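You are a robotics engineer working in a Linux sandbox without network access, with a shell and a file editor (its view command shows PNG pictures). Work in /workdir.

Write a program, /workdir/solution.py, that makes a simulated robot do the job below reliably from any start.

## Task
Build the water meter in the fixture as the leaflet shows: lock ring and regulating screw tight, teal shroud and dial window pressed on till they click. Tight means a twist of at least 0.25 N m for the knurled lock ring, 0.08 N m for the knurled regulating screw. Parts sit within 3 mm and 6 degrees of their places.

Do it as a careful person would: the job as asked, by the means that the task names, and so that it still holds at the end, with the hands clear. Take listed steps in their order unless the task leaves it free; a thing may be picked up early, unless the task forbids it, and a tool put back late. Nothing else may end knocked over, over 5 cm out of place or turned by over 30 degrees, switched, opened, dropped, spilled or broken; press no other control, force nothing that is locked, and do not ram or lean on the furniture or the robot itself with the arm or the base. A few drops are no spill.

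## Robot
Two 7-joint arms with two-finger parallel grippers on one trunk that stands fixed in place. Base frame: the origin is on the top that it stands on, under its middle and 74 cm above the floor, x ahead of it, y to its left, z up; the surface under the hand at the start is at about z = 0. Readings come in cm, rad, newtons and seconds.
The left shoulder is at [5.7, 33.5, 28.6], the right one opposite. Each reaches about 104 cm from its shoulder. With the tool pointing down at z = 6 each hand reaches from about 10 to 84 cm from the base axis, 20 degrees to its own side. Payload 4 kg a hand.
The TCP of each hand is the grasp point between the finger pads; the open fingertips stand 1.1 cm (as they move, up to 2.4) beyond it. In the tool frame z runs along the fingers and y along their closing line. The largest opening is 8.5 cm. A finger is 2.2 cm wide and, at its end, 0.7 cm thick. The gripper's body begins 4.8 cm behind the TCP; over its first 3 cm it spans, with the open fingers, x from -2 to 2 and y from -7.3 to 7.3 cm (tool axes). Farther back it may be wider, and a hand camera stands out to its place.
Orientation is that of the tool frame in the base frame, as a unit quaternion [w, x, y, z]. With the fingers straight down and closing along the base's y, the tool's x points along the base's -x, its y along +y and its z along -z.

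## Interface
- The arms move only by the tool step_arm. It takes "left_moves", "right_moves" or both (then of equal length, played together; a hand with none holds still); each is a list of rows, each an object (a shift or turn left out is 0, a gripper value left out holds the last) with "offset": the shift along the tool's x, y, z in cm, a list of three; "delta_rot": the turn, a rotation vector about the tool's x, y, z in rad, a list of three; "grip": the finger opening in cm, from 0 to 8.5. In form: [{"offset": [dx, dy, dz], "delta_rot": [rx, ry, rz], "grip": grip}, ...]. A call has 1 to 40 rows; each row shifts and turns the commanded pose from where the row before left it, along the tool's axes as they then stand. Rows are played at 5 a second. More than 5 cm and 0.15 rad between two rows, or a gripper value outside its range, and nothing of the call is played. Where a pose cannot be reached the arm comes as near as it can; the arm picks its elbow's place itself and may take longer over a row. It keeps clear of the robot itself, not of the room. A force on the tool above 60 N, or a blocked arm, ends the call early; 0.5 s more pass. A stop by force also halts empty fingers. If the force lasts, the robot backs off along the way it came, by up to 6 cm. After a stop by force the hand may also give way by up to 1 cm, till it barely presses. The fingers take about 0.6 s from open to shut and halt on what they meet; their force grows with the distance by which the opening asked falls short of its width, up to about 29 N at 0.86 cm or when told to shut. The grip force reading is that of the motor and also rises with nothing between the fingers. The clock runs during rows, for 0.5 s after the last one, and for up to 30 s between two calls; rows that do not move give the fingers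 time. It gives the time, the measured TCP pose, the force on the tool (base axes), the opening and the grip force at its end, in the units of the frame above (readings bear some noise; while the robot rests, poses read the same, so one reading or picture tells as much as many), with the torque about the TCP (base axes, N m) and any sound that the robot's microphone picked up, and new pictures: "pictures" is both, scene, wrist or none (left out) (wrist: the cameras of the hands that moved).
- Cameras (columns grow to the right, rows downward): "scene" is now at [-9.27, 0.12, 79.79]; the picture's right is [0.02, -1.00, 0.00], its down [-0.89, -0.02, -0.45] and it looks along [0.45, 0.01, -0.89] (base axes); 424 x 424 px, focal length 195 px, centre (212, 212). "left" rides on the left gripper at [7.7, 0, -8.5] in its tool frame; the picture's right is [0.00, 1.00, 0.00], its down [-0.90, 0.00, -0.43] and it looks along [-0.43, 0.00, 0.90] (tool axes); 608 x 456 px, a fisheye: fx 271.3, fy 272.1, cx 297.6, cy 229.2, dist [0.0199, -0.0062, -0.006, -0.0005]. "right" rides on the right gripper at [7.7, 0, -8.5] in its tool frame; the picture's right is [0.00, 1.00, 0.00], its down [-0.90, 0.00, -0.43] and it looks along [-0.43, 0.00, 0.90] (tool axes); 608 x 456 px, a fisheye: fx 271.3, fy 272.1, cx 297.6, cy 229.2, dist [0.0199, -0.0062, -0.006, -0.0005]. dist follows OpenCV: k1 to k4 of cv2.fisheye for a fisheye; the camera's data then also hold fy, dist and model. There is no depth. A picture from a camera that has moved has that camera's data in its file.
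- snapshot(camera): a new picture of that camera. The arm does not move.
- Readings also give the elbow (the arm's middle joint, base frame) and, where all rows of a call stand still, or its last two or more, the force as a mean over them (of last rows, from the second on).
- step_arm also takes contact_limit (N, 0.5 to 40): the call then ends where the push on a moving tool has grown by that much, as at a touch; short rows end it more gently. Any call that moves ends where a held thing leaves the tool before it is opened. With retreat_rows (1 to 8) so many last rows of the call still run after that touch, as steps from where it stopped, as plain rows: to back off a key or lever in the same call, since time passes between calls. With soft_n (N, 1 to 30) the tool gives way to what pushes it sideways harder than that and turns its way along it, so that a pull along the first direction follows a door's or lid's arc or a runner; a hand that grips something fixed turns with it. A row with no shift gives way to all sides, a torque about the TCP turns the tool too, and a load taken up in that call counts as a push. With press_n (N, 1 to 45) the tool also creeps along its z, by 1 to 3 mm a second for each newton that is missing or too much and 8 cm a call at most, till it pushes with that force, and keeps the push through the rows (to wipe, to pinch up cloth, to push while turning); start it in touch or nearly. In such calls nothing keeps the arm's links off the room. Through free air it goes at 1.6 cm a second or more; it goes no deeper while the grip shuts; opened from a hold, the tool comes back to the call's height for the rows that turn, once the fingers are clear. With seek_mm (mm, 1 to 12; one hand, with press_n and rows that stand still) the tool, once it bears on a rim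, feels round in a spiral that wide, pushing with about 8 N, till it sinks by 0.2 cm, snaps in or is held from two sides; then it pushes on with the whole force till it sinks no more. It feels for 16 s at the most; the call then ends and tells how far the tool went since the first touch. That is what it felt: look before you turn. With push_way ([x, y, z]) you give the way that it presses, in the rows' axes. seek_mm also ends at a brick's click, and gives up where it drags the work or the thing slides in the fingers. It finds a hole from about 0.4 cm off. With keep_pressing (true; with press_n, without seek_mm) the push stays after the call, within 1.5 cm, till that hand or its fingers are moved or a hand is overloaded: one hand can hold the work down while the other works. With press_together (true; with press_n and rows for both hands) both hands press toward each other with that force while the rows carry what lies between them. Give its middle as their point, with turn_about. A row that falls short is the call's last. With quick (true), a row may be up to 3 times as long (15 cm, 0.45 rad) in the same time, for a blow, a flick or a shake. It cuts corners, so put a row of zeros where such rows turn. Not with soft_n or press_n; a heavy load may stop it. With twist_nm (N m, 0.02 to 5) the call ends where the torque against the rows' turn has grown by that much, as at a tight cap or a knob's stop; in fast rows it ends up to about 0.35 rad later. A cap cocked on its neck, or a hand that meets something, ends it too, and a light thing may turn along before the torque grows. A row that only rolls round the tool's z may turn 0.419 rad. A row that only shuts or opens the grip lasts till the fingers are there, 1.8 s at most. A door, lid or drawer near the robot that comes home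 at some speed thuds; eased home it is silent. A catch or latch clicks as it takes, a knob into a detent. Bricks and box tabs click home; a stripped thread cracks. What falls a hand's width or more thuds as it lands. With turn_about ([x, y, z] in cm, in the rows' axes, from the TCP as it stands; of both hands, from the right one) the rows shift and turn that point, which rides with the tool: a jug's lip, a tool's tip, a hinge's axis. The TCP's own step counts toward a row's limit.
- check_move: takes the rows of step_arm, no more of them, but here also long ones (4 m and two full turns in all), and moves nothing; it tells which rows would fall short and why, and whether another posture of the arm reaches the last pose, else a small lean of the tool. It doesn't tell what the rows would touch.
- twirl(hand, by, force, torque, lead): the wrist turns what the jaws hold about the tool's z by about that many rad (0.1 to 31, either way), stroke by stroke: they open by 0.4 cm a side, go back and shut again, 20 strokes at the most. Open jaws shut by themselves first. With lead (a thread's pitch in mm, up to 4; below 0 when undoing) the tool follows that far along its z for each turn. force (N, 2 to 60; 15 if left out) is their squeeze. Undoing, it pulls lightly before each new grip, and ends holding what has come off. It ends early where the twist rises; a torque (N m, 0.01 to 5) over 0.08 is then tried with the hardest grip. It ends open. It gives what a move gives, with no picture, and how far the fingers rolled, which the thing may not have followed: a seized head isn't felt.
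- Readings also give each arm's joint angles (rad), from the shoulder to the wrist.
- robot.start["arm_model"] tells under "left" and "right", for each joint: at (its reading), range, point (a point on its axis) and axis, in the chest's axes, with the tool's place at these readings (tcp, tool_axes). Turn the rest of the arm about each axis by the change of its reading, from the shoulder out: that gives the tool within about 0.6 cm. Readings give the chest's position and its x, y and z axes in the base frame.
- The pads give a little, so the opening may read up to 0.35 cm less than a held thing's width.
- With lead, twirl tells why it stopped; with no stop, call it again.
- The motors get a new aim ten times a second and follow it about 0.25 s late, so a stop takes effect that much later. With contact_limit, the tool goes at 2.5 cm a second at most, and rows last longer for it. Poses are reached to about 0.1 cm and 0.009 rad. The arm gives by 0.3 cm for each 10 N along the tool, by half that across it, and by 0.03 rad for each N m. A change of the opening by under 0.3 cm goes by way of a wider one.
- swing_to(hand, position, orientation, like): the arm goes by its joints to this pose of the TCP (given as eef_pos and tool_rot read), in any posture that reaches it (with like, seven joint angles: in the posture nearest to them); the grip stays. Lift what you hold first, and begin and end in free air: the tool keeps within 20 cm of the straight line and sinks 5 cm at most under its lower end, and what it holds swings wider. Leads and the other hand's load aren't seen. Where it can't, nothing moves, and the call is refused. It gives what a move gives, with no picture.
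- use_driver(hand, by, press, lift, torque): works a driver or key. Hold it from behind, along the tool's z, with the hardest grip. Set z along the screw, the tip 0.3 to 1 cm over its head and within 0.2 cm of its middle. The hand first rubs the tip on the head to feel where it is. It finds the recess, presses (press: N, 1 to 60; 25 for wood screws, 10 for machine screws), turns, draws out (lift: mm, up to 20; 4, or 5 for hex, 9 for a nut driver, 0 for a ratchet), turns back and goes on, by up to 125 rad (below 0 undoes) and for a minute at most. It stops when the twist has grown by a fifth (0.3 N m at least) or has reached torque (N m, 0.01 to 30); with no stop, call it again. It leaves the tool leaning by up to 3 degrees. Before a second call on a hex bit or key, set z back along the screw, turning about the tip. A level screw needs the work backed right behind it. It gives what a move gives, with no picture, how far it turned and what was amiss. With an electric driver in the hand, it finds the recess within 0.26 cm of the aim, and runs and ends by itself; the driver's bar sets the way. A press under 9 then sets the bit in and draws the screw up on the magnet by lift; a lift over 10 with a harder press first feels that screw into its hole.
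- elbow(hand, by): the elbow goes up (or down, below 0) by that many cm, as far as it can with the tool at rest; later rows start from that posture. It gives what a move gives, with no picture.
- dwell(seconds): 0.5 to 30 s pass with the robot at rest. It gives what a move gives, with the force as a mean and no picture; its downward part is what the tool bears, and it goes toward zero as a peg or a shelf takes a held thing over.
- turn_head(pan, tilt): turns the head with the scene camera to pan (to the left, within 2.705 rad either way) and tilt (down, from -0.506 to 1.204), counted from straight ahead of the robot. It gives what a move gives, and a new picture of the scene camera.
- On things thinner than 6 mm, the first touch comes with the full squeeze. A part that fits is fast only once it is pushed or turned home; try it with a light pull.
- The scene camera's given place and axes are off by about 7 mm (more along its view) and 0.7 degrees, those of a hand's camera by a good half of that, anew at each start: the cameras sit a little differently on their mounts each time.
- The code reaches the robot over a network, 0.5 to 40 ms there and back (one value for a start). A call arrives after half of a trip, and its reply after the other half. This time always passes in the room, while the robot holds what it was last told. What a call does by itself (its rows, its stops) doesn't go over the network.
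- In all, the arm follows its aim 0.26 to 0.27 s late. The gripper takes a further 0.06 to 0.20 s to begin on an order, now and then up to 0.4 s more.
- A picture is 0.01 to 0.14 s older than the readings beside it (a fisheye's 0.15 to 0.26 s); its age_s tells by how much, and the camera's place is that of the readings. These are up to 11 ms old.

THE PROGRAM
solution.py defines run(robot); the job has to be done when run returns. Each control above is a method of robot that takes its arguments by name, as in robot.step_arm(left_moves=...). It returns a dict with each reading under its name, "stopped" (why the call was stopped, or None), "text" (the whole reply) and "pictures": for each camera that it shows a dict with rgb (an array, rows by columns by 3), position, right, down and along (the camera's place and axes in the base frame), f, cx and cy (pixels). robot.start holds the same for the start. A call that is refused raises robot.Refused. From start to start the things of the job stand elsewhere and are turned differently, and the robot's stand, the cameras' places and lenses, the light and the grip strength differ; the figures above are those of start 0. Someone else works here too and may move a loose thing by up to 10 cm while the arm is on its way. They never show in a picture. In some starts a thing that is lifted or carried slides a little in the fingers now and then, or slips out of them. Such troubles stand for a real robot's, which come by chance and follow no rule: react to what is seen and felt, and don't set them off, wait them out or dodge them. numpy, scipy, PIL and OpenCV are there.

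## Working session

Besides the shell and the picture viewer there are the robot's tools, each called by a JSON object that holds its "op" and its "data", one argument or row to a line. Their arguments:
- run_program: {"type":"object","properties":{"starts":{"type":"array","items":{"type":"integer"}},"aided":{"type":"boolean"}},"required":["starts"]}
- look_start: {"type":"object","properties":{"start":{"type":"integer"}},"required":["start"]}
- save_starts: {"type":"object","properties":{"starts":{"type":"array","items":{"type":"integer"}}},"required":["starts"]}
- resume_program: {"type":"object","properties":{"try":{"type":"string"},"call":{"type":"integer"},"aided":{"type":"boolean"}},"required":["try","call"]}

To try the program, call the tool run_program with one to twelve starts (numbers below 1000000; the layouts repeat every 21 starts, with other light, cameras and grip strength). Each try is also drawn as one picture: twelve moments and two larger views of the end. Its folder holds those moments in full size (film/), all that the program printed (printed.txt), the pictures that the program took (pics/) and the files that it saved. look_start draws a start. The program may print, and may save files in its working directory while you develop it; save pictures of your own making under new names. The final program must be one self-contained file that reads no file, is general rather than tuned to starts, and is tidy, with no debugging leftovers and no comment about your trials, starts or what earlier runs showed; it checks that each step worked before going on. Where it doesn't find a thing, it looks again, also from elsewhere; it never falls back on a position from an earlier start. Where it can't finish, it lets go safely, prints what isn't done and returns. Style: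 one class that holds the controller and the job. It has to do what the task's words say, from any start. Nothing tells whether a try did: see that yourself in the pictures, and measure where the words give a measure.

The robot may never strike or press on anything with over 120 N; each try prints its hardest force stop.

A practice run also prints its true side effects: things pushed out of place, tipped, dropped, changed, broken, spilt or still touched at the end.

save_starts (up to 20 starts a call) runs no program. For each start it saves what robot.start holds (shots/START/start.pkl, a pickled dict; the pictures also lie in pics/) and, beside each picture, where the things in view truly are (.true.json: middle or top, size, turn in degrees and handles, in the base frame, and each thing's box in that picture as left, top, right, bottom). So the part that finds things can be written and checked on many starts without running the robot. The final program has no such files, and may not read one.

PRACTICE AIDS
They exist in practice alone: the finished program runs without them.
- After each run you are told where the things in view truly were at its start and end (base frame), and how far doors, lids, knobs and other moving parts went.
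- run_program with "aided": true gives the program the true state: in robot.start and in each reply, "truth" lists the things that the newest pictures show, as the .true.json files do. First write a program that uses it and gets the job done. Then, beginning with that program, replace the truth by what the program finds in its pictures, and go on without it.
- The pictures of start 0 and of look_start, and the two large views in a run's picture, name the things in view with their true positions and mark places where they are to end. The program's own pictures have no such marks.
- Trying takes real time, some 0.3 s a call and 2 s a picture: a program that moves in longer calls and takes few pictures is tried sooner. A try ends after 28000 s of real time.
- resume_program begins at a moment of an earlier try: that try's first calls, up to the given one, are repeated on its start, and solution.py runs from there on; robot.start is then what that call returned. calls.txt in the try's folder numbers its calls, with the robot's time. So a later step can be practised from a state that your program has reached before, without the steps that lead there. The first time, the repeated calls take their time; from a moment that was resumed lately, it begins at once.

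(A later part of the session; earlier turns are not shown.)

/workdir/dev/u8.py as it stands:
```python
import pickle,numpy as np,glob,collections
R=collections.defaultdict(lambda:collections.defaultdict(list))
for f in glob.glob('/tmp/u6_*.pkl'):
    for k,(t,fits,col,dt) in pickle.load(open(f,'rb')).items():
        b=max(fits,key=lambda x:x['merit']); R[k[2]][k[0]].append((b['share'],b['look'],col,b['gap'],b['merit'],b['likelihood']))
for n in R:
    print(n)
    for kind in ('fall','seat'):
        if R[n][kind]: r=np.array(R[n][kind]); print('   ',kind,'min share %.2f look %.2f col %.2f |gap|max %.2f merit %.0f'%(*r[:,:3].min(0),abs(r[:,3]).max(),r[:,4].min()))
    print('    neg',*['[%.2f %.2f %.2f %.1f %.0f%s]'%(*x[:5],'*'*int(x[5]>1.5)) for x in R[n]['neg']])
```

```bash
cd /workdir/dev; sed -i "s/'\*'\*(x\[5\]>1.5)/'*'*int(x[5]>1.5)/" u8.py; python u8.py
```

```text
strainer
    fall min share 0.89 look 1.42 col 0.94 |gap|max 0.05 merit 250
    seat min share 0.73 look 1.21 col 0.58 |gap|max 0.07 merit 146
    neg [0.44 0.60 0.00 -0.3 12] [0.39 0.64 0.00 0.0 12] [0.44 0.61 0.00 -0.0 17] [0.39 0.63 0.00 0.0 11] [0.48 0.63 0.00 -0.2 18] [0.43 0.50 0.00 -0.2 10]
chamber
    fall min share 0.76 look 1.30 col 0.37 |gap|max 0.10 merit 160
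    seat min share 0.58 look 0.96 col 0.50 |gap|max 0.07 merit 66
    neg [0.72 0.78 0.04 -0.0 23] [0.66 0.75 0.05 -0.0 15] [0.71 0.78 0.04 -0.1 18] [0.43 0.59 0.11 -0.1 14] [0.69 0.79 0.04 -0.1 17] [0.59 0.68 0.04 -0.1 14]
impeller
    fall min share 0.55 look 0.45 col 0.24 |gap|max 0.08 merit 19
    seat min share 0.78 look 0.70 col 0.69 |gap|max 0.05 merit 82
    neg [0.58 0.48 0.28 -0.1 19] [0.39 0.46 0.65 -0.2 4] [0.42 0.48 0.34 -0.1 8] [0.65 0.48 0.09 -0.4 8] [0.43 0.43 0.53 -0.4 3] [0.43 0.31 0.23 -0.3 3]
cover
    fall min share 0.78 look 1.37 col 0.76 |gap|max 0.07 merit 132
    seat min share 0.64 look 1.34 col 0.95 |gap|max 0.36 merit 60
    neg [0.56 0.57 0.00 -0.3 24*] [0.60 0.58 0.00 -0.4 21*] [0.62 0.55 0.00 -0.3 29*] [0.50 0.53 0.00 -0.3 19*] [0.55 0.54 0.00 -0.3 18*] [0.50 0.51 0.00 -0.3 14*]
seal
    fall min share 0.53 look 1.00 col 0.19 |gap|max 0.42 merit 23
    seat min share 0.57 look 1.02 col 0.32 |gap|max 0.17 merit 91
    neg [0.53 0.70 0.00 -0.0 52*] [0.52 0.69 0.01 -0.0 49*] [0.47 0.74 0.03 0.1 43*] [0.53 0.71 0.01 0.1 51*] [0.67 0.64 0.00 -0.2 67*] [0.45 0.69 0.01 -0.0 32*]
plate
    fall min share 0.74 look 0.67 col 0.95 |gap|max 0.10 merit 66
    seat min share 0.62 look 0.63 col 0.98 |gap|max 0.11 merit 50
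    neg [0.56 0.52 0.02 0.1 35*] [0.58 0.49 0.02 0.1 35*] [0.60 0.52 0.02 0.1 41*] [0.59 0.52 0.01 -0.0 41*] [0.61 0.48 0.01 0.1 39*] [0.53 0.50 0.03 0.0 30*]
shield
    fall min share 0.56 look 0.68 col 0.21 |gap|max 0.17 merit 40
    seat min share 0.63 look 1.10 col 0.59 |gap|max 0.04 merit 91
    neg [0.48 0.48 0.00 -0.1 14] [0.36 0.49 0.00 -0.1 4] [0.41 0.48 0.00 -0.1 7] [0.48 0.48 0.00 -0.1 9] [0.45 0.47 0.00 -0.1 10] [0.41 0.46 0.00 -0.1 9]
lock
    fall min share 0.73 look 0.94 col 0.25 |gap|max 0.09 merit 118
    seat min share 0.62 look 0.89 col 0.95 |gap|max 0.06 merit 90
    neg [0.56 0.81 0.35 -0.3 30] [0.45 0.60 0.57 -0.0 27*] [0.43 0.65 0.61 -0.1 27*] [0.54 0.81 0.91 -0.4 18] [0.45 0.60 0.58 -0.1 28*] [0.54 0.77 0.32 -0.3 24]
register
    fall min share 0.68 look 0.87 col 0.13 |gap|max 0.17 merit 43
    seat min share 0.77 look 0.98 col 0.57 |gap|max 0.13 merit 86
    neg [0.41 0.62 0.15 -0.4 2] [0.45 0.47 0.18 -0.4 3] [0.41 0.63 0.14 -0.4 3] [0.51 0.47 0.15 -0.4 3] [0.48 0.57 0.12 -0.4 3] [0.38 0.55 0.14 -0.4 2]
shroud
    fall min share 0.64 look 1.27 col 0.14 |gap|max 0.48 merit 63
    seat min share 0.66 look 1.12 col 0.84 |gap|max 0.10 merit 158
    neg [0.42 0.45 0.00 0.0 21*] [0.41 0.53 0.00 0.0 23*] [0.48 0.58 0.00 0.0 41*] [0.40 0.53 0.00 0.0 19*] [0.38 0.42 0.00 -0.1 12*] [0.41 0.51 0.00 -0.1 21*]
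window
    fall min share 0.78 look 0.80 col 0.58 |gap|max 0.14 merit 118
    seat min share 0.70 look 0.92 col 0.65 |gap|max 0.04 merit 138
    neg [0.63 0.71 0.01 -0.3 35] [0.63 0.69 0.02 -0.3 36] [0.69 0.72 0.25 -0.1 41] [0.62 0.71 0.01 -0.3 36] [0.65 0.70 0.27 -0.2 37] [0.71 0.71 0.26 -0.2 35]
screw
    fall min share 0.48 look 0.42 col 0.17 |gap|max 0.29 merit 5
    seat min share 0.61 look 0.47 col 0.97 |gap|max 0.44 merit 6
    neg [0.60 0.45 0.87 -0.6 3*] [0.56 0.39 0.88 -0.5 3*] [0.63 0.41 0.84 -0.5 4*] [0.89 0.63 0.98 -1.2 3] [0.57 0.42 0.88 -0.5 3*] [0.68 0.47 0.88 -0.4 5*]
body
    fall min share 0.55 look 1.11 col 0.68 |gap|max 0.17 merit 150
    seat min share 0.48 look 0.87 col 0.89 |gap|max 0.21 merit 112
    neg
```

```bash
cd /workdir; ls; ls dev; wc -l dev/*.py; ls -t runs 2>/dev/null | head
```

```text
dev
layouts.txt
pics
runs
shots
solution.py
start0
ba.py
ba2.py
ba3.py
ba4.py
bag.py
base.py
bias.py
cal0.pkl
core.py
core_v1.py
core_v2.py
core_v3.py
d1.py
dbg.py
e1.py
ed.py
full.py
m36.py
m37.py
m38.py
mosaic.py
off.py
ov.py
r1.py
r2.py
r3.py
r4.py
r5.py
r6.py
r7.py
radii.py
rec.py
rect.py
rz.py
sc.py
sc2.py
show.sh
st1.py
st2.py
st3.py
t1.py
t2.py
t3.py
t4.py
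t5.py
t6.py
t7.py
t8.py
t9.py
u1.py
u2.py
u3.py
u4.py
u5.py
u6.py
u7.py
u8.py
v1.py
x1.py
x2.py
x3.py
    89 dev/ba.py
    13 dev/ba2.py
    22 dev/ba3.py
    22 dev/ba4.py
    90 dev/bag.py
    43 dev/base.py
    23 dev/bias.py
  1594 dev/core.py
   727 dev/core_v1.py
  1243 dev/core_v2.py
  1335 dev/core_v3.py
    26 dev/d1.py
    71 dev/dbg.py
    22 dev/e1.py
    12 dev/ed.py
     7 dev/full.py
    12 dev/m36.py
    13 dev/m37.py
    13 dev/m38.py
    15 dev/mosaic.py
    36 dev/off.py
    17 dev/ov.py
    11 dev/r1.py
    16 dev/r2.py
    25 dev/r3.py
    26 dev/r4.py
    30 dev/r5.py
    30 dev/r6.py
    20 dev/r7.py
    29 dev/radii.py
   174 dev/rec.py
    15 dev/rect.py
    33 dev/rz.py
    15 dev/sc.py
    18 dev/sc2.py
    23 dev/st1.py
    20 dev/st2.py
    16 dev/st3.py
    13 dev/t1.py
    30 dev/t2.py
    31 dev/t3.py
    13 dev/t4.py
    33 dev/t5.py
    85 dev/t6.py
    30 dev/t7.py
    30 dev/t8.py
    73 dev/t9.py
    12 dev/u1.py
    17 dev/u2.py
    18 dev/u3.py
    17 dev/u4.py
    26 dev/u5.py
    27 dev/u6.py
    12 dev/u7.py
    10 dev/u8.py
    13 dev/v1.py
    10 dev/x1.py
    15 dev/x2.py
    35 dev/x3.py
  6496 total
036_start44
036_start51
036_start48
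036_start57
036_start56
036_start22
036_start46
036_start55
035_start54
035_start58
```

```bash
cd /workdir; sed -n 1,420p dev/core.py
```

```text
"""Builds the dial water meter in its fixture, step by step as the leaflet shows.

Lengths are in cm, angles in rad, forces in N. A pose is (position, rotation matrix) in the
base frame. A part's own frame has its origin at the middle of its underside and z along its axis.
"""
import re
from functools import lru_cache
from types import SimpleNamespace as Record

import cv2
import numpy as np
from scipy import fft
from scipy.ndimage import gaussian_filter1d
from scipy.optimize import least_squares
from scipy.spatial import ConvexHull
from scipy.spatial.transform import Rotation

UP, ORIGIN, LEVEL = np.array([0.0, 0.0, 1.0]), np.zeros(3), np.eye(3)
HANDS = ("left", "right")
INWARD = {"left": -1, "right": 1}  # which way round each arm swings toward the other

UPPER_ARM, FOREARM, HAND_LENGTH = 42.1, 31.4, 31.0
HOVER, LIFT = 5.0, 2.5
WORK_AREA = (51, 31)  # how far from the fixture parts are looked for, along and across it
ELBOW_ROOM = 38.5  # how far behind the fixture an elbow may go
CAMERA_IN_TOOL = (7.7, 0.0, -8.5)
CAMERA_PLACE = (0.0, -3.3, -11.0)  # the same place, from the TCP, in the camera's own axes
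LEAFLET, LEAFLET_LEAN = (42.0, 29.7), np.radians(26)
MAT = np.array([110, 132, 114], np.float32)  # pictures are scaled so that the mat has this colour

# How far the fingertips stand beyond the TCP, by opening.
TIP_REACH = ((0, 1, 2, 3, 4, 5, 6, 7, 8.5), (2.41, 2.43, 2.41, 2.35, 2.26, 2.1, 1.9, 1.62, 1.1))

# The fixture: half sizes and height of its plate, and the corners of one of its four posts.
PLATE = (9.46, 4.46, 1.0)
POST = [(u, v, z) for u in (2.81, 4.61)
        for v, z in ((1.26, 1.0), (2.39, 1.0), (2.39, 3.25), (1.6, 3.25), (1.26, 2.75))]

# Red and blue against green, on a log scale.
TINTS = {"mat": (-0.17, -0.14), "plain": (0, -0.02), "brass": (0.13, -0.45), "orange": (0.48, -0.52),
         "red": (0.36, -0.08), "blue": (-0.19, 0.14), "teal": (-0.45, 0.0)}


def part(colour, rings, height, width, tip, entry, stop, seat, radius=None, face=None):
    """rings: its shape, each (inner radius, outer radius, bottom, top), the highest last;
    width, tip: where the fingers hold it, and how high their tips then stand over its underside;
    entry, stop, seat: the heights of its underside where it first may meet the meter, where the
    hand can take it no lower, and when it is built in; radius, face: its widest face and that one's height."""
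    widest = max(rings[::-1], key=lambda each: each[1])
    return Record(colour=colour, rings=rings, height=height, width=width, tip=tip, entry=entry, stop=stop, seat=seat,
                  bore=widest[0], radius=radius or widest[1], face=face or widest[3])


PARTS = {
    "body": part("brass", [(0, 2.99, 0.1, 0.5), (2.27, 2.99, 0.5, 2.4), (2.76, 2.99, 2.4, 3.55)],
                 3.6, 6.05, 1.9, 3.25, 1.0, 1.0),
    "strainer": part("blue", [(1.95, 2.18, 0.05, 1.74)],
                     1.8, 4.4, 1.47, 3.4, 3.1, 1.5),
    "chamber": part("black", [(0, 1.88, 0.1, 0.28), (0, 0.32, 0.28, 0.34), (1.63, 1.88, 0.28, 1.72)],
                    1.8, 3.8, 1.45, 3.3, 3.0, 1.5),
    "impeller": part("plain", [(0, 0.4, 0.05, 1.75), (0, 0.47, 1.75, 2.7)],
                     2.8, 1.0, 1.8, 3.3, 1.8, 1.8, radius=1.5, face=0.9),
    "cover": part("orange", [(0, 1.6, 0.05, 0.35), (0, 1.92, 0.35, 0.5), (0.62, 0.98, 0.5, 1.44)],
                  1.5, 2.0, 0.7, 4.6, 3.0, 3.0),
    "seal": part("red", [(2.3, 2.6, 0, 0.3)],
                 0.3, 5.2, -0.15, 4.6, 4.6, 3.4, face=0.15),
    "plate": part("brass", [(1.15, 2.57, 0.1, 0.28), (1.15, 1.36, 0.28, 1.05), (0, 1.36, 1.05, 1.2)],
                  1.3, 2.75, 0.55, 4.6, 3.7, 3.7),
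    "shield": part("white", [(1.47, 2.04, 0.05, 0.9)],
                   1.0, 4.1, 0.55, 5.0, 4.05, 4.0),
    "lock": part("brass", [(2.17, 2.65, 0.05, 0.75), (2.17, 3.0, 0.75, 2.0)],
                 2.1, 6.0, 1.0, 5.0, 4.45, 4.0),
    "register": part("white", [(0, 2.0, 0.05, 0.92), (0, 2.53, 0.92, 3.06)],
                     3.2, 5.1, 1.8, 6.1, 5.2, 5.2),
    "shroud": part("teal", [(2.65, 2.97, 0.05, 2.35), (2.32, 2.97, 2.35, 2.7)],
                   2.8, 6.0, 1.2, 8.4, 6.3, 6.1),
    "window": part("white", [(2.26, 2.28, 0.05, 0.48), (2.38, 2.93, 0.48, 1.29)],
                   1.3, 5.8, 0.55, 8.9, 8.65, 8.53),
    "screw": part("brass", [(0, 0.38, 0.05, 0.54), (0, 0.85, 0.54, 1.63)],
                  1.7, 1.7, 0.8, 4.3, 4.1, 3.7),
}
RESTS = {"seal": 0.6, "screw": 0.9}  # these two are laid out on a rail and in a holder
RAIL, HOLDER = (4.3, 1.4, 0.8), (2.7, 1.4, 0.9)  # their half sizes and heights
BOSS_PLACE = np.array([-6.1, 0, 0])  # the screw's boss on the body
SEAL_RADIUS = 2.45
THREADED, SNAPPED, EITHER_WAY_UP = ("lock", "screw"), ("shroud", "window"), ("strainer", "seal", "shield")
SCREW_STROKE = 1.2  # a wider turn would swing the fingers against the meter
NUDGES = [(0, 0, 0), (0, 0, 0.02), (0, 0, -0.02), (0.08, 0, 0), (-0.08, 0, 0), (0, 0.08, 0.04), (0, -0.08, -0.04)]

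# How far a first guess may be off in its three shifts and three turns.
SLIDING, SEATED, TUMBLED = (0.5, 0.5, 0, 0, 0, 0), (0.1, 0.1, 0.1, 0.01, 0.01, 0), (0.3, 0.3, 0.3, 0.2, 0.2, 0.2)


def spin(rotvec):
    return Rotation.from_rotvec(rotvec).as_matrix()


def rotvec(matrix):
    return Rotation.from_matrix(matrix).as_rotvec()


def pointing_down(yaw, lean=0.0):
    """The tool's axes, its camera looking toward yaw; lean > 0 swings the fingers that way."""
    return spin(yaw * UP) @ spin([0, -lean, 0]) @ np.diag([-1.0, 1.0, -1.0])


def tip_reach(width):
    return float(np.interp(width, *TIP_REACH))


def wrap(angle):
    return (angle + np.pi) % (2 * np.pi) - np.pi


def tilt_of(axes):
    return float(np.arccos(np.clip(axes[2, 2], -1, 1)))


def yaw_of(axes):
    return float(np.arctan2(-axes[0, 1], axes[1, 1]))


def scattered(place, axes, step):
    """A pose and six more on a level circle around it."""
    return [(place, axes)] + [(place + step * spin(turn * np.pi / 3 * UP)[:, 0], axes) for turn in range(6)]


def tint(rgb):
    """Red and blue against green, whatever the brightness."""
    light = np.log(rgb + 8)
    return light[..., ::2] - light[..., 1:2]


def likeness(rgb, colour, spread):
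    return np.exp(-((tint(rgb) - tint(np.array(colour, np.float32))) ** 2).sum(-1) / spread ** 2)


def ring(inner, outer, bottom, top, place=ORIGIN, axes=LEVEL):
    return Record(round=True, place=place, axes=axes, low=np.array([inner or -outer, bottom]), high=np.array([outer, top]))


def block(x, y, top, bottom=0.0, place=ORIGIN, axes=LEVEL):
    return Record(round=False, place=np.array(place), axes=axes, low=np.array([-x, -y, bottom]), high=np.array([x, y, top]))


# A shape is a list of rings and blocks.
SHAPES = {name: [ring(*each) for each in PARTS[name].rings] for name in PARTS}
SHAPES.update(cup=list(SHAPES["body"]), boss=[ring(0.48, 0.85, 2.8, 3.3)], rail=[block(*RAIL)], holder=[block(*HOLDER)],
              fixture=[block(*PLATE)] + [block(0.9, 0.56, 3.25, 1.0, (u, v, 0)) for u in (-3.71, 3.71) for v in (-1.82, 1.82)])
SHAPES["body"] += [ring(0, 1.2, 2.9, 8.5, 2 * UP, spin([0, side * np.pi / 2, 0])) for side in (-1, 1)]
SHAPES["body"] += [ring(0.48, 0.85, 2.8, 3.3, BOSS_PLACE)]
SHAPES["impeller"] += [block(1.45, 0.09, 1.1, 0.15, axes=spin(turn * np.pi / 3 * UP)) for turn in range(3)]


def placed(shape, place, axes):
    return [Record(**{**vars(piece), "place": place + axes @ piece.place, "axes": axes @ piece.axes}) for piece in shape]


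def distance(shape, points):
    """How far points lie outside a shape; below 0 they are inside it."""
    least = np.full(points.shape[:-1], np.inf)
    for piece in shape:
        local = (points - piece.place) @ piece.axes
        if piece.round:
            local = np.stack([np.hypot(local[..., 0], local[..., 1]), local[..., 2]], -1)
        beyond = np.maximum(piece.low - local, local - piece.high)
        least = np.minimum(least, np.sqrt((np.maximum(beyond, 0) ** 2).sum(-1)) + np.minimum(beyond.max(-1), 0))
    return least


def circle(count):
    angles = np.linspace(0, 2 * np.pi, int(count), endpoint=False)
    return np.c_[np.cos(angles), np.sin(angles), 0 * angles]


@lru_cache(None)
def skin(name, step=0.2):
    """Points all over a shape's surface."""
    found = []
    for piece in SHAPES[name]:
        steps = [np.linspace(low, high, int((high - low) / step) + 2) for low, high in zip(piece.low, piece.high)]
        grid = np.stack(np.meshgrid(*steps), -1).reshape(-1, len(steps))
        grid = grid[((grid == piece.low) | (grid == piece.high)).any(1)]
        if piece.round:
            grid = np.vstack([radius * circle(7 * radius / step + 1) + height * UP for radius, height in grid if radius >= 0])
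        found.append(grid @ piece.axes.T + piece.place)
    return np.vstack(found)


@lru_cache(None)
def corners(name):
    """Points and tangents along a shape's outward edges."""
    points, tangents = [], []
    for piece in SHAPES[name]:
        lines = []
        for radius, height in ((r, z) for r in (piece.low[0], piece.high[0]) for z in (piece.low[-1], piece.high[-1])):
            if piece.round and radius > 0:
                ways = circle(20 + 20 * radius)
                lines.append((radius * ways + height * UP, np.cross(UP, ways)))
            elif not piece.round:
                spoke = np.linspace(0.5, 0.93, 5)[:, None] * (radius, 0, 0) + height * UP
                lines += [(spoke + (0, y, 0), np.tile(LEVEL[0], (5, 1))) for y in (piece.low[1], piece.high[1])]
        for local, along in lines:
            at, across, up = local @ piece.axes.T + piece.place, np.cross(along, UP) @ piece.axes.T, piece.axes[:, 2]
            inside = sum(distance(SHAPES[name], at + 0.03 * (a * across + b * up)) < 0 for a in (-1, 1) for b in (-1, 1))
            points.append(at[inside == 1])
            tangents.append(along[inside == 1] @ piece.axes.T)
    return np.vstack(points), np.vstack(tangents)


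def outline(name, eye, around=()):
    """Points and tangents on the edges and flanks of a shape, but for those that it or things around it hide."""
    points, tangents = ([each] for each in corners(name))
    for piece in (piece for piece in SHAPES[name] if piece.round):
        (x, y, z), (radius, top) = (eye - piece.place) @ piece.axes, piece.high
        heights = np.arange(piece.low[1] + 0.1, top - 0.05, 0.25 / max(np.sin(np.arctan2(np.hypot(x, y), z)), 0.2))
        for side in (-1, 1):
            angle = np.arctan2(y, x) + side * np.arccos(radius / max(np.hypot(x, y), radius))
            points.append(((radius * np.cos(angle), radius * np.sin(angle), 0) + heights[:, None] * UP) @ piece.axes.T + piece.place)
            tangents.append(np.tile(piece.axes[:, 2], (len(heights), 1)))
    points, tangents = np.vstack(points), np.vstack(tangents)
    ways = (eye - points) / np.linalg.norm(eye - points, axis=1, keepdims=True)
    sights = points[:, None] + (0.08 + np.arange(0.2, 2.8, 0.1)[:, None] ** 2) * ways[:, None]
    free = distance([*SHAPES[name], *around], sights).min(1) > -0.01
    return points[free], tangents[free]


def attitudes(name, step):
    """The ways a part may lie, about a step apart."""
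    if name == "body":
        return [spin(yaw * UP) @ spin([0, pitch, 0]) @ spin([roll, 0, 0]) for yaw in np.arange(0, np.pi, 0.6 * step)
                for pitch in ((0, -0.2, 0.2) if step < 0.4 else (0,))
                for roll in np.radians((0, -20, 20, -50, 50, -90, 90, 180))]
    tilts = np.linspace(0, np.pi, 2 * int(np.pi / 2 / step) + 1)
    return [spin(tilt * way) @ spin((np.arctan2(way[1], way[0]) + turn) * UP)
            for tilt in (tilts[tilts < 1.6] if name in EITHER_WAY_UP else tilts)
            for way in circle(2 * np.pi * np.sin(tilt) / step + 1)
            for turn in ((0, np.pi / 6) if name == "impeller" else (0,))]


def hand_balls(opening):
    """The hand as balls in the tool's frame: their middles and their radii."""
    gap, tip = opening / 2, tip_reach(opening)
    balls = np.array([(x, side * y, z, radius) for side in (-1, 1) for x, y, z, radius in (
        *((x, gap + y, tip - 0.1, 0.12) for x in (-1, 0, 1) for y in (0.1, 0.6)),
        (-0.75, gap + 0.35, tip - 0.5, 0.4), (0.75, gap + 0.35, tip - 0.5, 0.4),
        (-0.45, gap + 0.75, tip - 1.3, 0.7), (0.45, gap + 0.75, tip - 1.3, 0.7),
        (0, gap + 1.0, tip - 3.0, 1.2), (0, gap + 1.3, tip - 5.0, 1.8), (0, 5.2, -6.5, 2.2), (0, 1.5, -6.8, 2.4))]
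        + [(0, 0, -z, 4.8) for z in range(10, 34, 4)] + [(*CAMERA_IN_TOOL, 3.2)])
    return balls[:, :3], balls[:, 3]


def flattened(points, eye, height):
    """Where the lines of sight through points meet a level plane."""
    return eye[:2] + (points - eye)[..., :2] * (eye[2] - height) / (eye[2] - points[..., 2:])


def splat(cells, size, weights=None):
    """A square image that sums up what falls into each of its cells."""
    cells = np.round(cells).astype(int)
    inside = ((cells >= 0) & (cells < size)).all(1)
    sums = np.bincount(cells[inside] @ (size, 1), None if weights is None else weights[inside], size * size)
    return sums.reshape(size, size).astype(np.float32)


def widened(mask, cells):
    return cv2.dilate(np.minimum(mask, 1), np.ones((2 * int(cells) + 1,) * 2))


class Trouble(Exception):
    """A step did not work out."""


class MeterBuilder:
    def __init__(self, robot):
        self.robot = robot
        self.now = robot.start
        self.aim = {hand: self.pose(hand) for hand in HANDS}
        self.mount = {camera: np.zeros(6) for camera in HANDS + ("scene",)}
        self.fixture = self.leaflet = self.bench = self.meter = self.boss = self.active = self.hold = None
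        self.loose, self.stands, self.built, self.heard, self.tower = {}, {}, [], [], 0.0

    def log(self, *words):
        pass

    # ------------------------------------------------------------------ moving

    def call(self, control, **arguments):
        """Gives the robot an order, keeps its readings and what it heard, and returns why it stopped."""
        try:
            self.now = getattr(self.robot, control)(**arguments)
        except self.robot.Refused as refusal:
            raise Trouble(f"the robot refused an order ({refusal})") from refusal
        self.heard += re.findall(r"snap|click|pop", " ".join(re.findall(r"heard:.*", self.now["text"])))
        return self.now["stopped"]

    def pose(self, hand):
        w, x, y, z = self.now[hand + "_tool_rot"]
        return np.array(self.now[hand + "_eef_pos"], float), Rotation.from_quat([x, y, z, w]).as_matrix()

    def width(self, hand):
        return self.now[hand + "_width"]

    def rows(self, start, goals, stride):
        """The rows that lead from a pose along straight lines through the goal poses."""
        rows, (place, axes) = [], start
        for goal_place, goal_axes in goals:
            shift, turn = goal_place - place, rotvec(axes.T @ goal_axes)
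            count = int(np.ceil(max(np.linalg.norm(shift) / stride, np.linalg.norm(turn) / 0.14, 0.1)))
            for i in range(count):
                offset = (axes @ spin(turn * i / count)).T @ shift / count
                rows.append({"offset": offset.tolist(), "delta_rot": (turn / count).tolist()})
            place, axes = goal_place, goal_axes
        return rows

    def play(self, hand, rows, **options):
        return self.call("step_arm", **{hand + "_moves": rows}, **options)

    def move(self, hand, *goals, stride=4.0, **options):
        """Goes through the goal poses; returns why the move was stopped, or None."""
        rows, stopped = self.rows(self.aim[hand], goals, stride), None
        while rows and not stopped:
            stopped, rows = self.play(hand, rows[:40], **options), rows[40:]
        place, axes = self.pose(hand)
        miss, twist = place - goals[-1][0], rotvec(axes @ goals[-1][1].T)
        if stopped or np.linalg.norm(miss) > 0.5 or np.linalg.norm(twist) > 0.04:
            self.aim[hand] = place, axes
        else:
            self.aim[hand] = goals[-1][0] + 0.4 * miss, spin(0.3 * twist) @ goals[-1][1]
        self.log("move", hand, goals[-1][0], "miss", miss, twist * 100, "F", self.now[hand + "_force"], stopped)
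        return stopped

    def grip(self, hand, width):
        self.play(hand, [{"grip": float(np.clip(width, 0, 8.5))}])

    # ------------------------------------------------------------------ pictures

    def view(self, camera, picture):
        """A picture with its camera's model and, for a hand's camera, the state of that hand."""
        view = Record(camera=camera, rgb=picture["rgb"].astype(np.float32), f=picture["f"],
                      fy=picture.get("fy", picture["f"]), centre=np.array([picture["cx"], picture["cy"]]),
                      dist=picture.get("dist"), given_place=np.array(picture["position"], float),
                      given_axes=np.array([picture[k] for k in ("right", "down", "along")], float).T)
        view.mat, pixels = MAT, view.rgb[::4, ::4].reshape(-1, 3)
        for spread in (0.17, 0.1):
            view.mat = np.median(np.vstack([pixels[likeness(pixels, view.mat, spread) > 0.5], view.mat]), axis=0)
        if camera in HANDS:
            view.tool, view.opening = self.pose(camera), self.width(camera)
            view.given_place = view.tool[0] + view.given_axes @ CAMERA_PLACE
        return view

    def look(self, camera):
        """A new picture, taken once the arm has come to rest."""
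        self.call("dwell", seconds=0.5)
        return self.view(camera, self.robot.snapshot(camera=camera)["pictures"][camera])

    def eye(self, view, mount=None):
        mount = self.mount[view.camera] if mount is None else mount
        return view.given_place + view.given_axes @ mount[:3], view.given_axes @ spin(mount[3:])

    def project(self, view, points, mount=None):
        place, axes = self.eye(view, mount)
        local = (points - place) @ axes
        radius = np.maximum(np.hypot(local[..., 0], local[..., 1]), 1e-9)
        angle = np.arctan2(radius, local[..., 2])
        if view.dist is None:
            spread = np.tan(np.minimum(angle, 1.4))
        else:
            spread = angle * (1 + angle ** 2 * np.polyval(view.dist[::-1], np.minimum(angle, 1.3) ** 2))
        return view.centre + local[..., :2] * (spread / radius)[..., None] * (view.f, view.fy)

    @staticmethod
    def sample(image, pixels):
        pixels = pixels.astype(np.float32)
        return cv2.remap(image, pixels[..., 0], pixels[..., 1], cv2.INTER_LINEAR)

    def in_sight(self, view, points):
        """Which points lie inside the picture and aren't hidden by the camera's own fingers."""
        pixels = self.project(view, points)
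        height, width = view.rgb.shape[:2]
        seen = ((pixels > 5) & (pixels < (width - 6, height - 6))).all(-1)
        if view.camera in HANDS:
            seen &= np.linalg.norm(pixels - view.centre, axis=-1) < 285
            place, axes = view.tool
            eye, local = (self.eye(view)[0] - place) @ axes, (points - place) @ axes
            tip, gap = tip_reach(view.opening), view.opening / 2
            for side in (-1, 1):
                for near, far, front, half in ((gap - 0.04, gap + 0.8, tip + 0.08, 1.2),
                                               (gap + 0.3, gap + 1.6, tip - 0.55, 1.2),
                                               (0.0, 7.3, -4.6, 2.2),
                                               (gap - 0.6, gap + 3.0, tip - 3.6, 1.9)):
                    low, high = (-half, min(side * near, side * far), -9), (half, max(side * near, side * far), front)
                    ends = (np.array([low, high]) - eye) / (local - eye + 1e-9)[..., None, :]
                    seen &= ends.min(-2).max(-1) > np.minimum(ends.max(-2).min(-1), 1)
        return seen

    # ------------------------------------------------------------------ finding things

    def ground(self, views, centre, half, pitch, height):
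        """A map of a level square, each place taken from the views that look down on it most steeply."""
        def grid(count, step):
            steps = (np.arange(count) - (count - 1) / 2) * step
            return np.stack(np.broadcast_arrays(centre[0] + steps[:, None], centre[1] + steps, height), -1)

        count = int(half / pitch / 2)
        coarse, image, total = grid(count, 4 * pitch), 1e-9 * MAT, 1e-9
        for view in views:
            way = self.eye(view)[0] - coarse
            seen = cv2.erode(self.in_sight(view, coarse).astype(np.float32), np.ones((2, 2)))
            weight = seen * np.maximum(way[..., 2] / np.linalg.norm(way, axis=2), 0.45) ** 12
            pixels, weight = (cv2.resize(a.astype(np.float32), None, fx=4, fy=4)
                              for a in (self.project(view, coarse), weight))
            image, total = image + weight[..., None] * self.sample(view.rgb, pixels) * MAT / view.mat, total + weight
        image, seen = (image / total[..., None]).astype(np.float32), (total > 2e-5).astype(np.float32)
        sparse = image[::4, ::4]
        bare = (likeness(sparse, MAT, 0.1) * seen[::4, ::4])[..., None]
        shade = cv2.GaussianBlur(np.dstack([sparse / MAT * bare, bare]), (0, 0), 1.2 / pitch) + 0.02
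        image /= cv2.resize(shade[..., :3] / shade[..., 3:], None, fx=4, fy=4)
        return Record(points=grid(4 * count, pitch), rgb=image, seen=seen, pitch=pitch, mat=likeness(image, MAT, 0.14))
```

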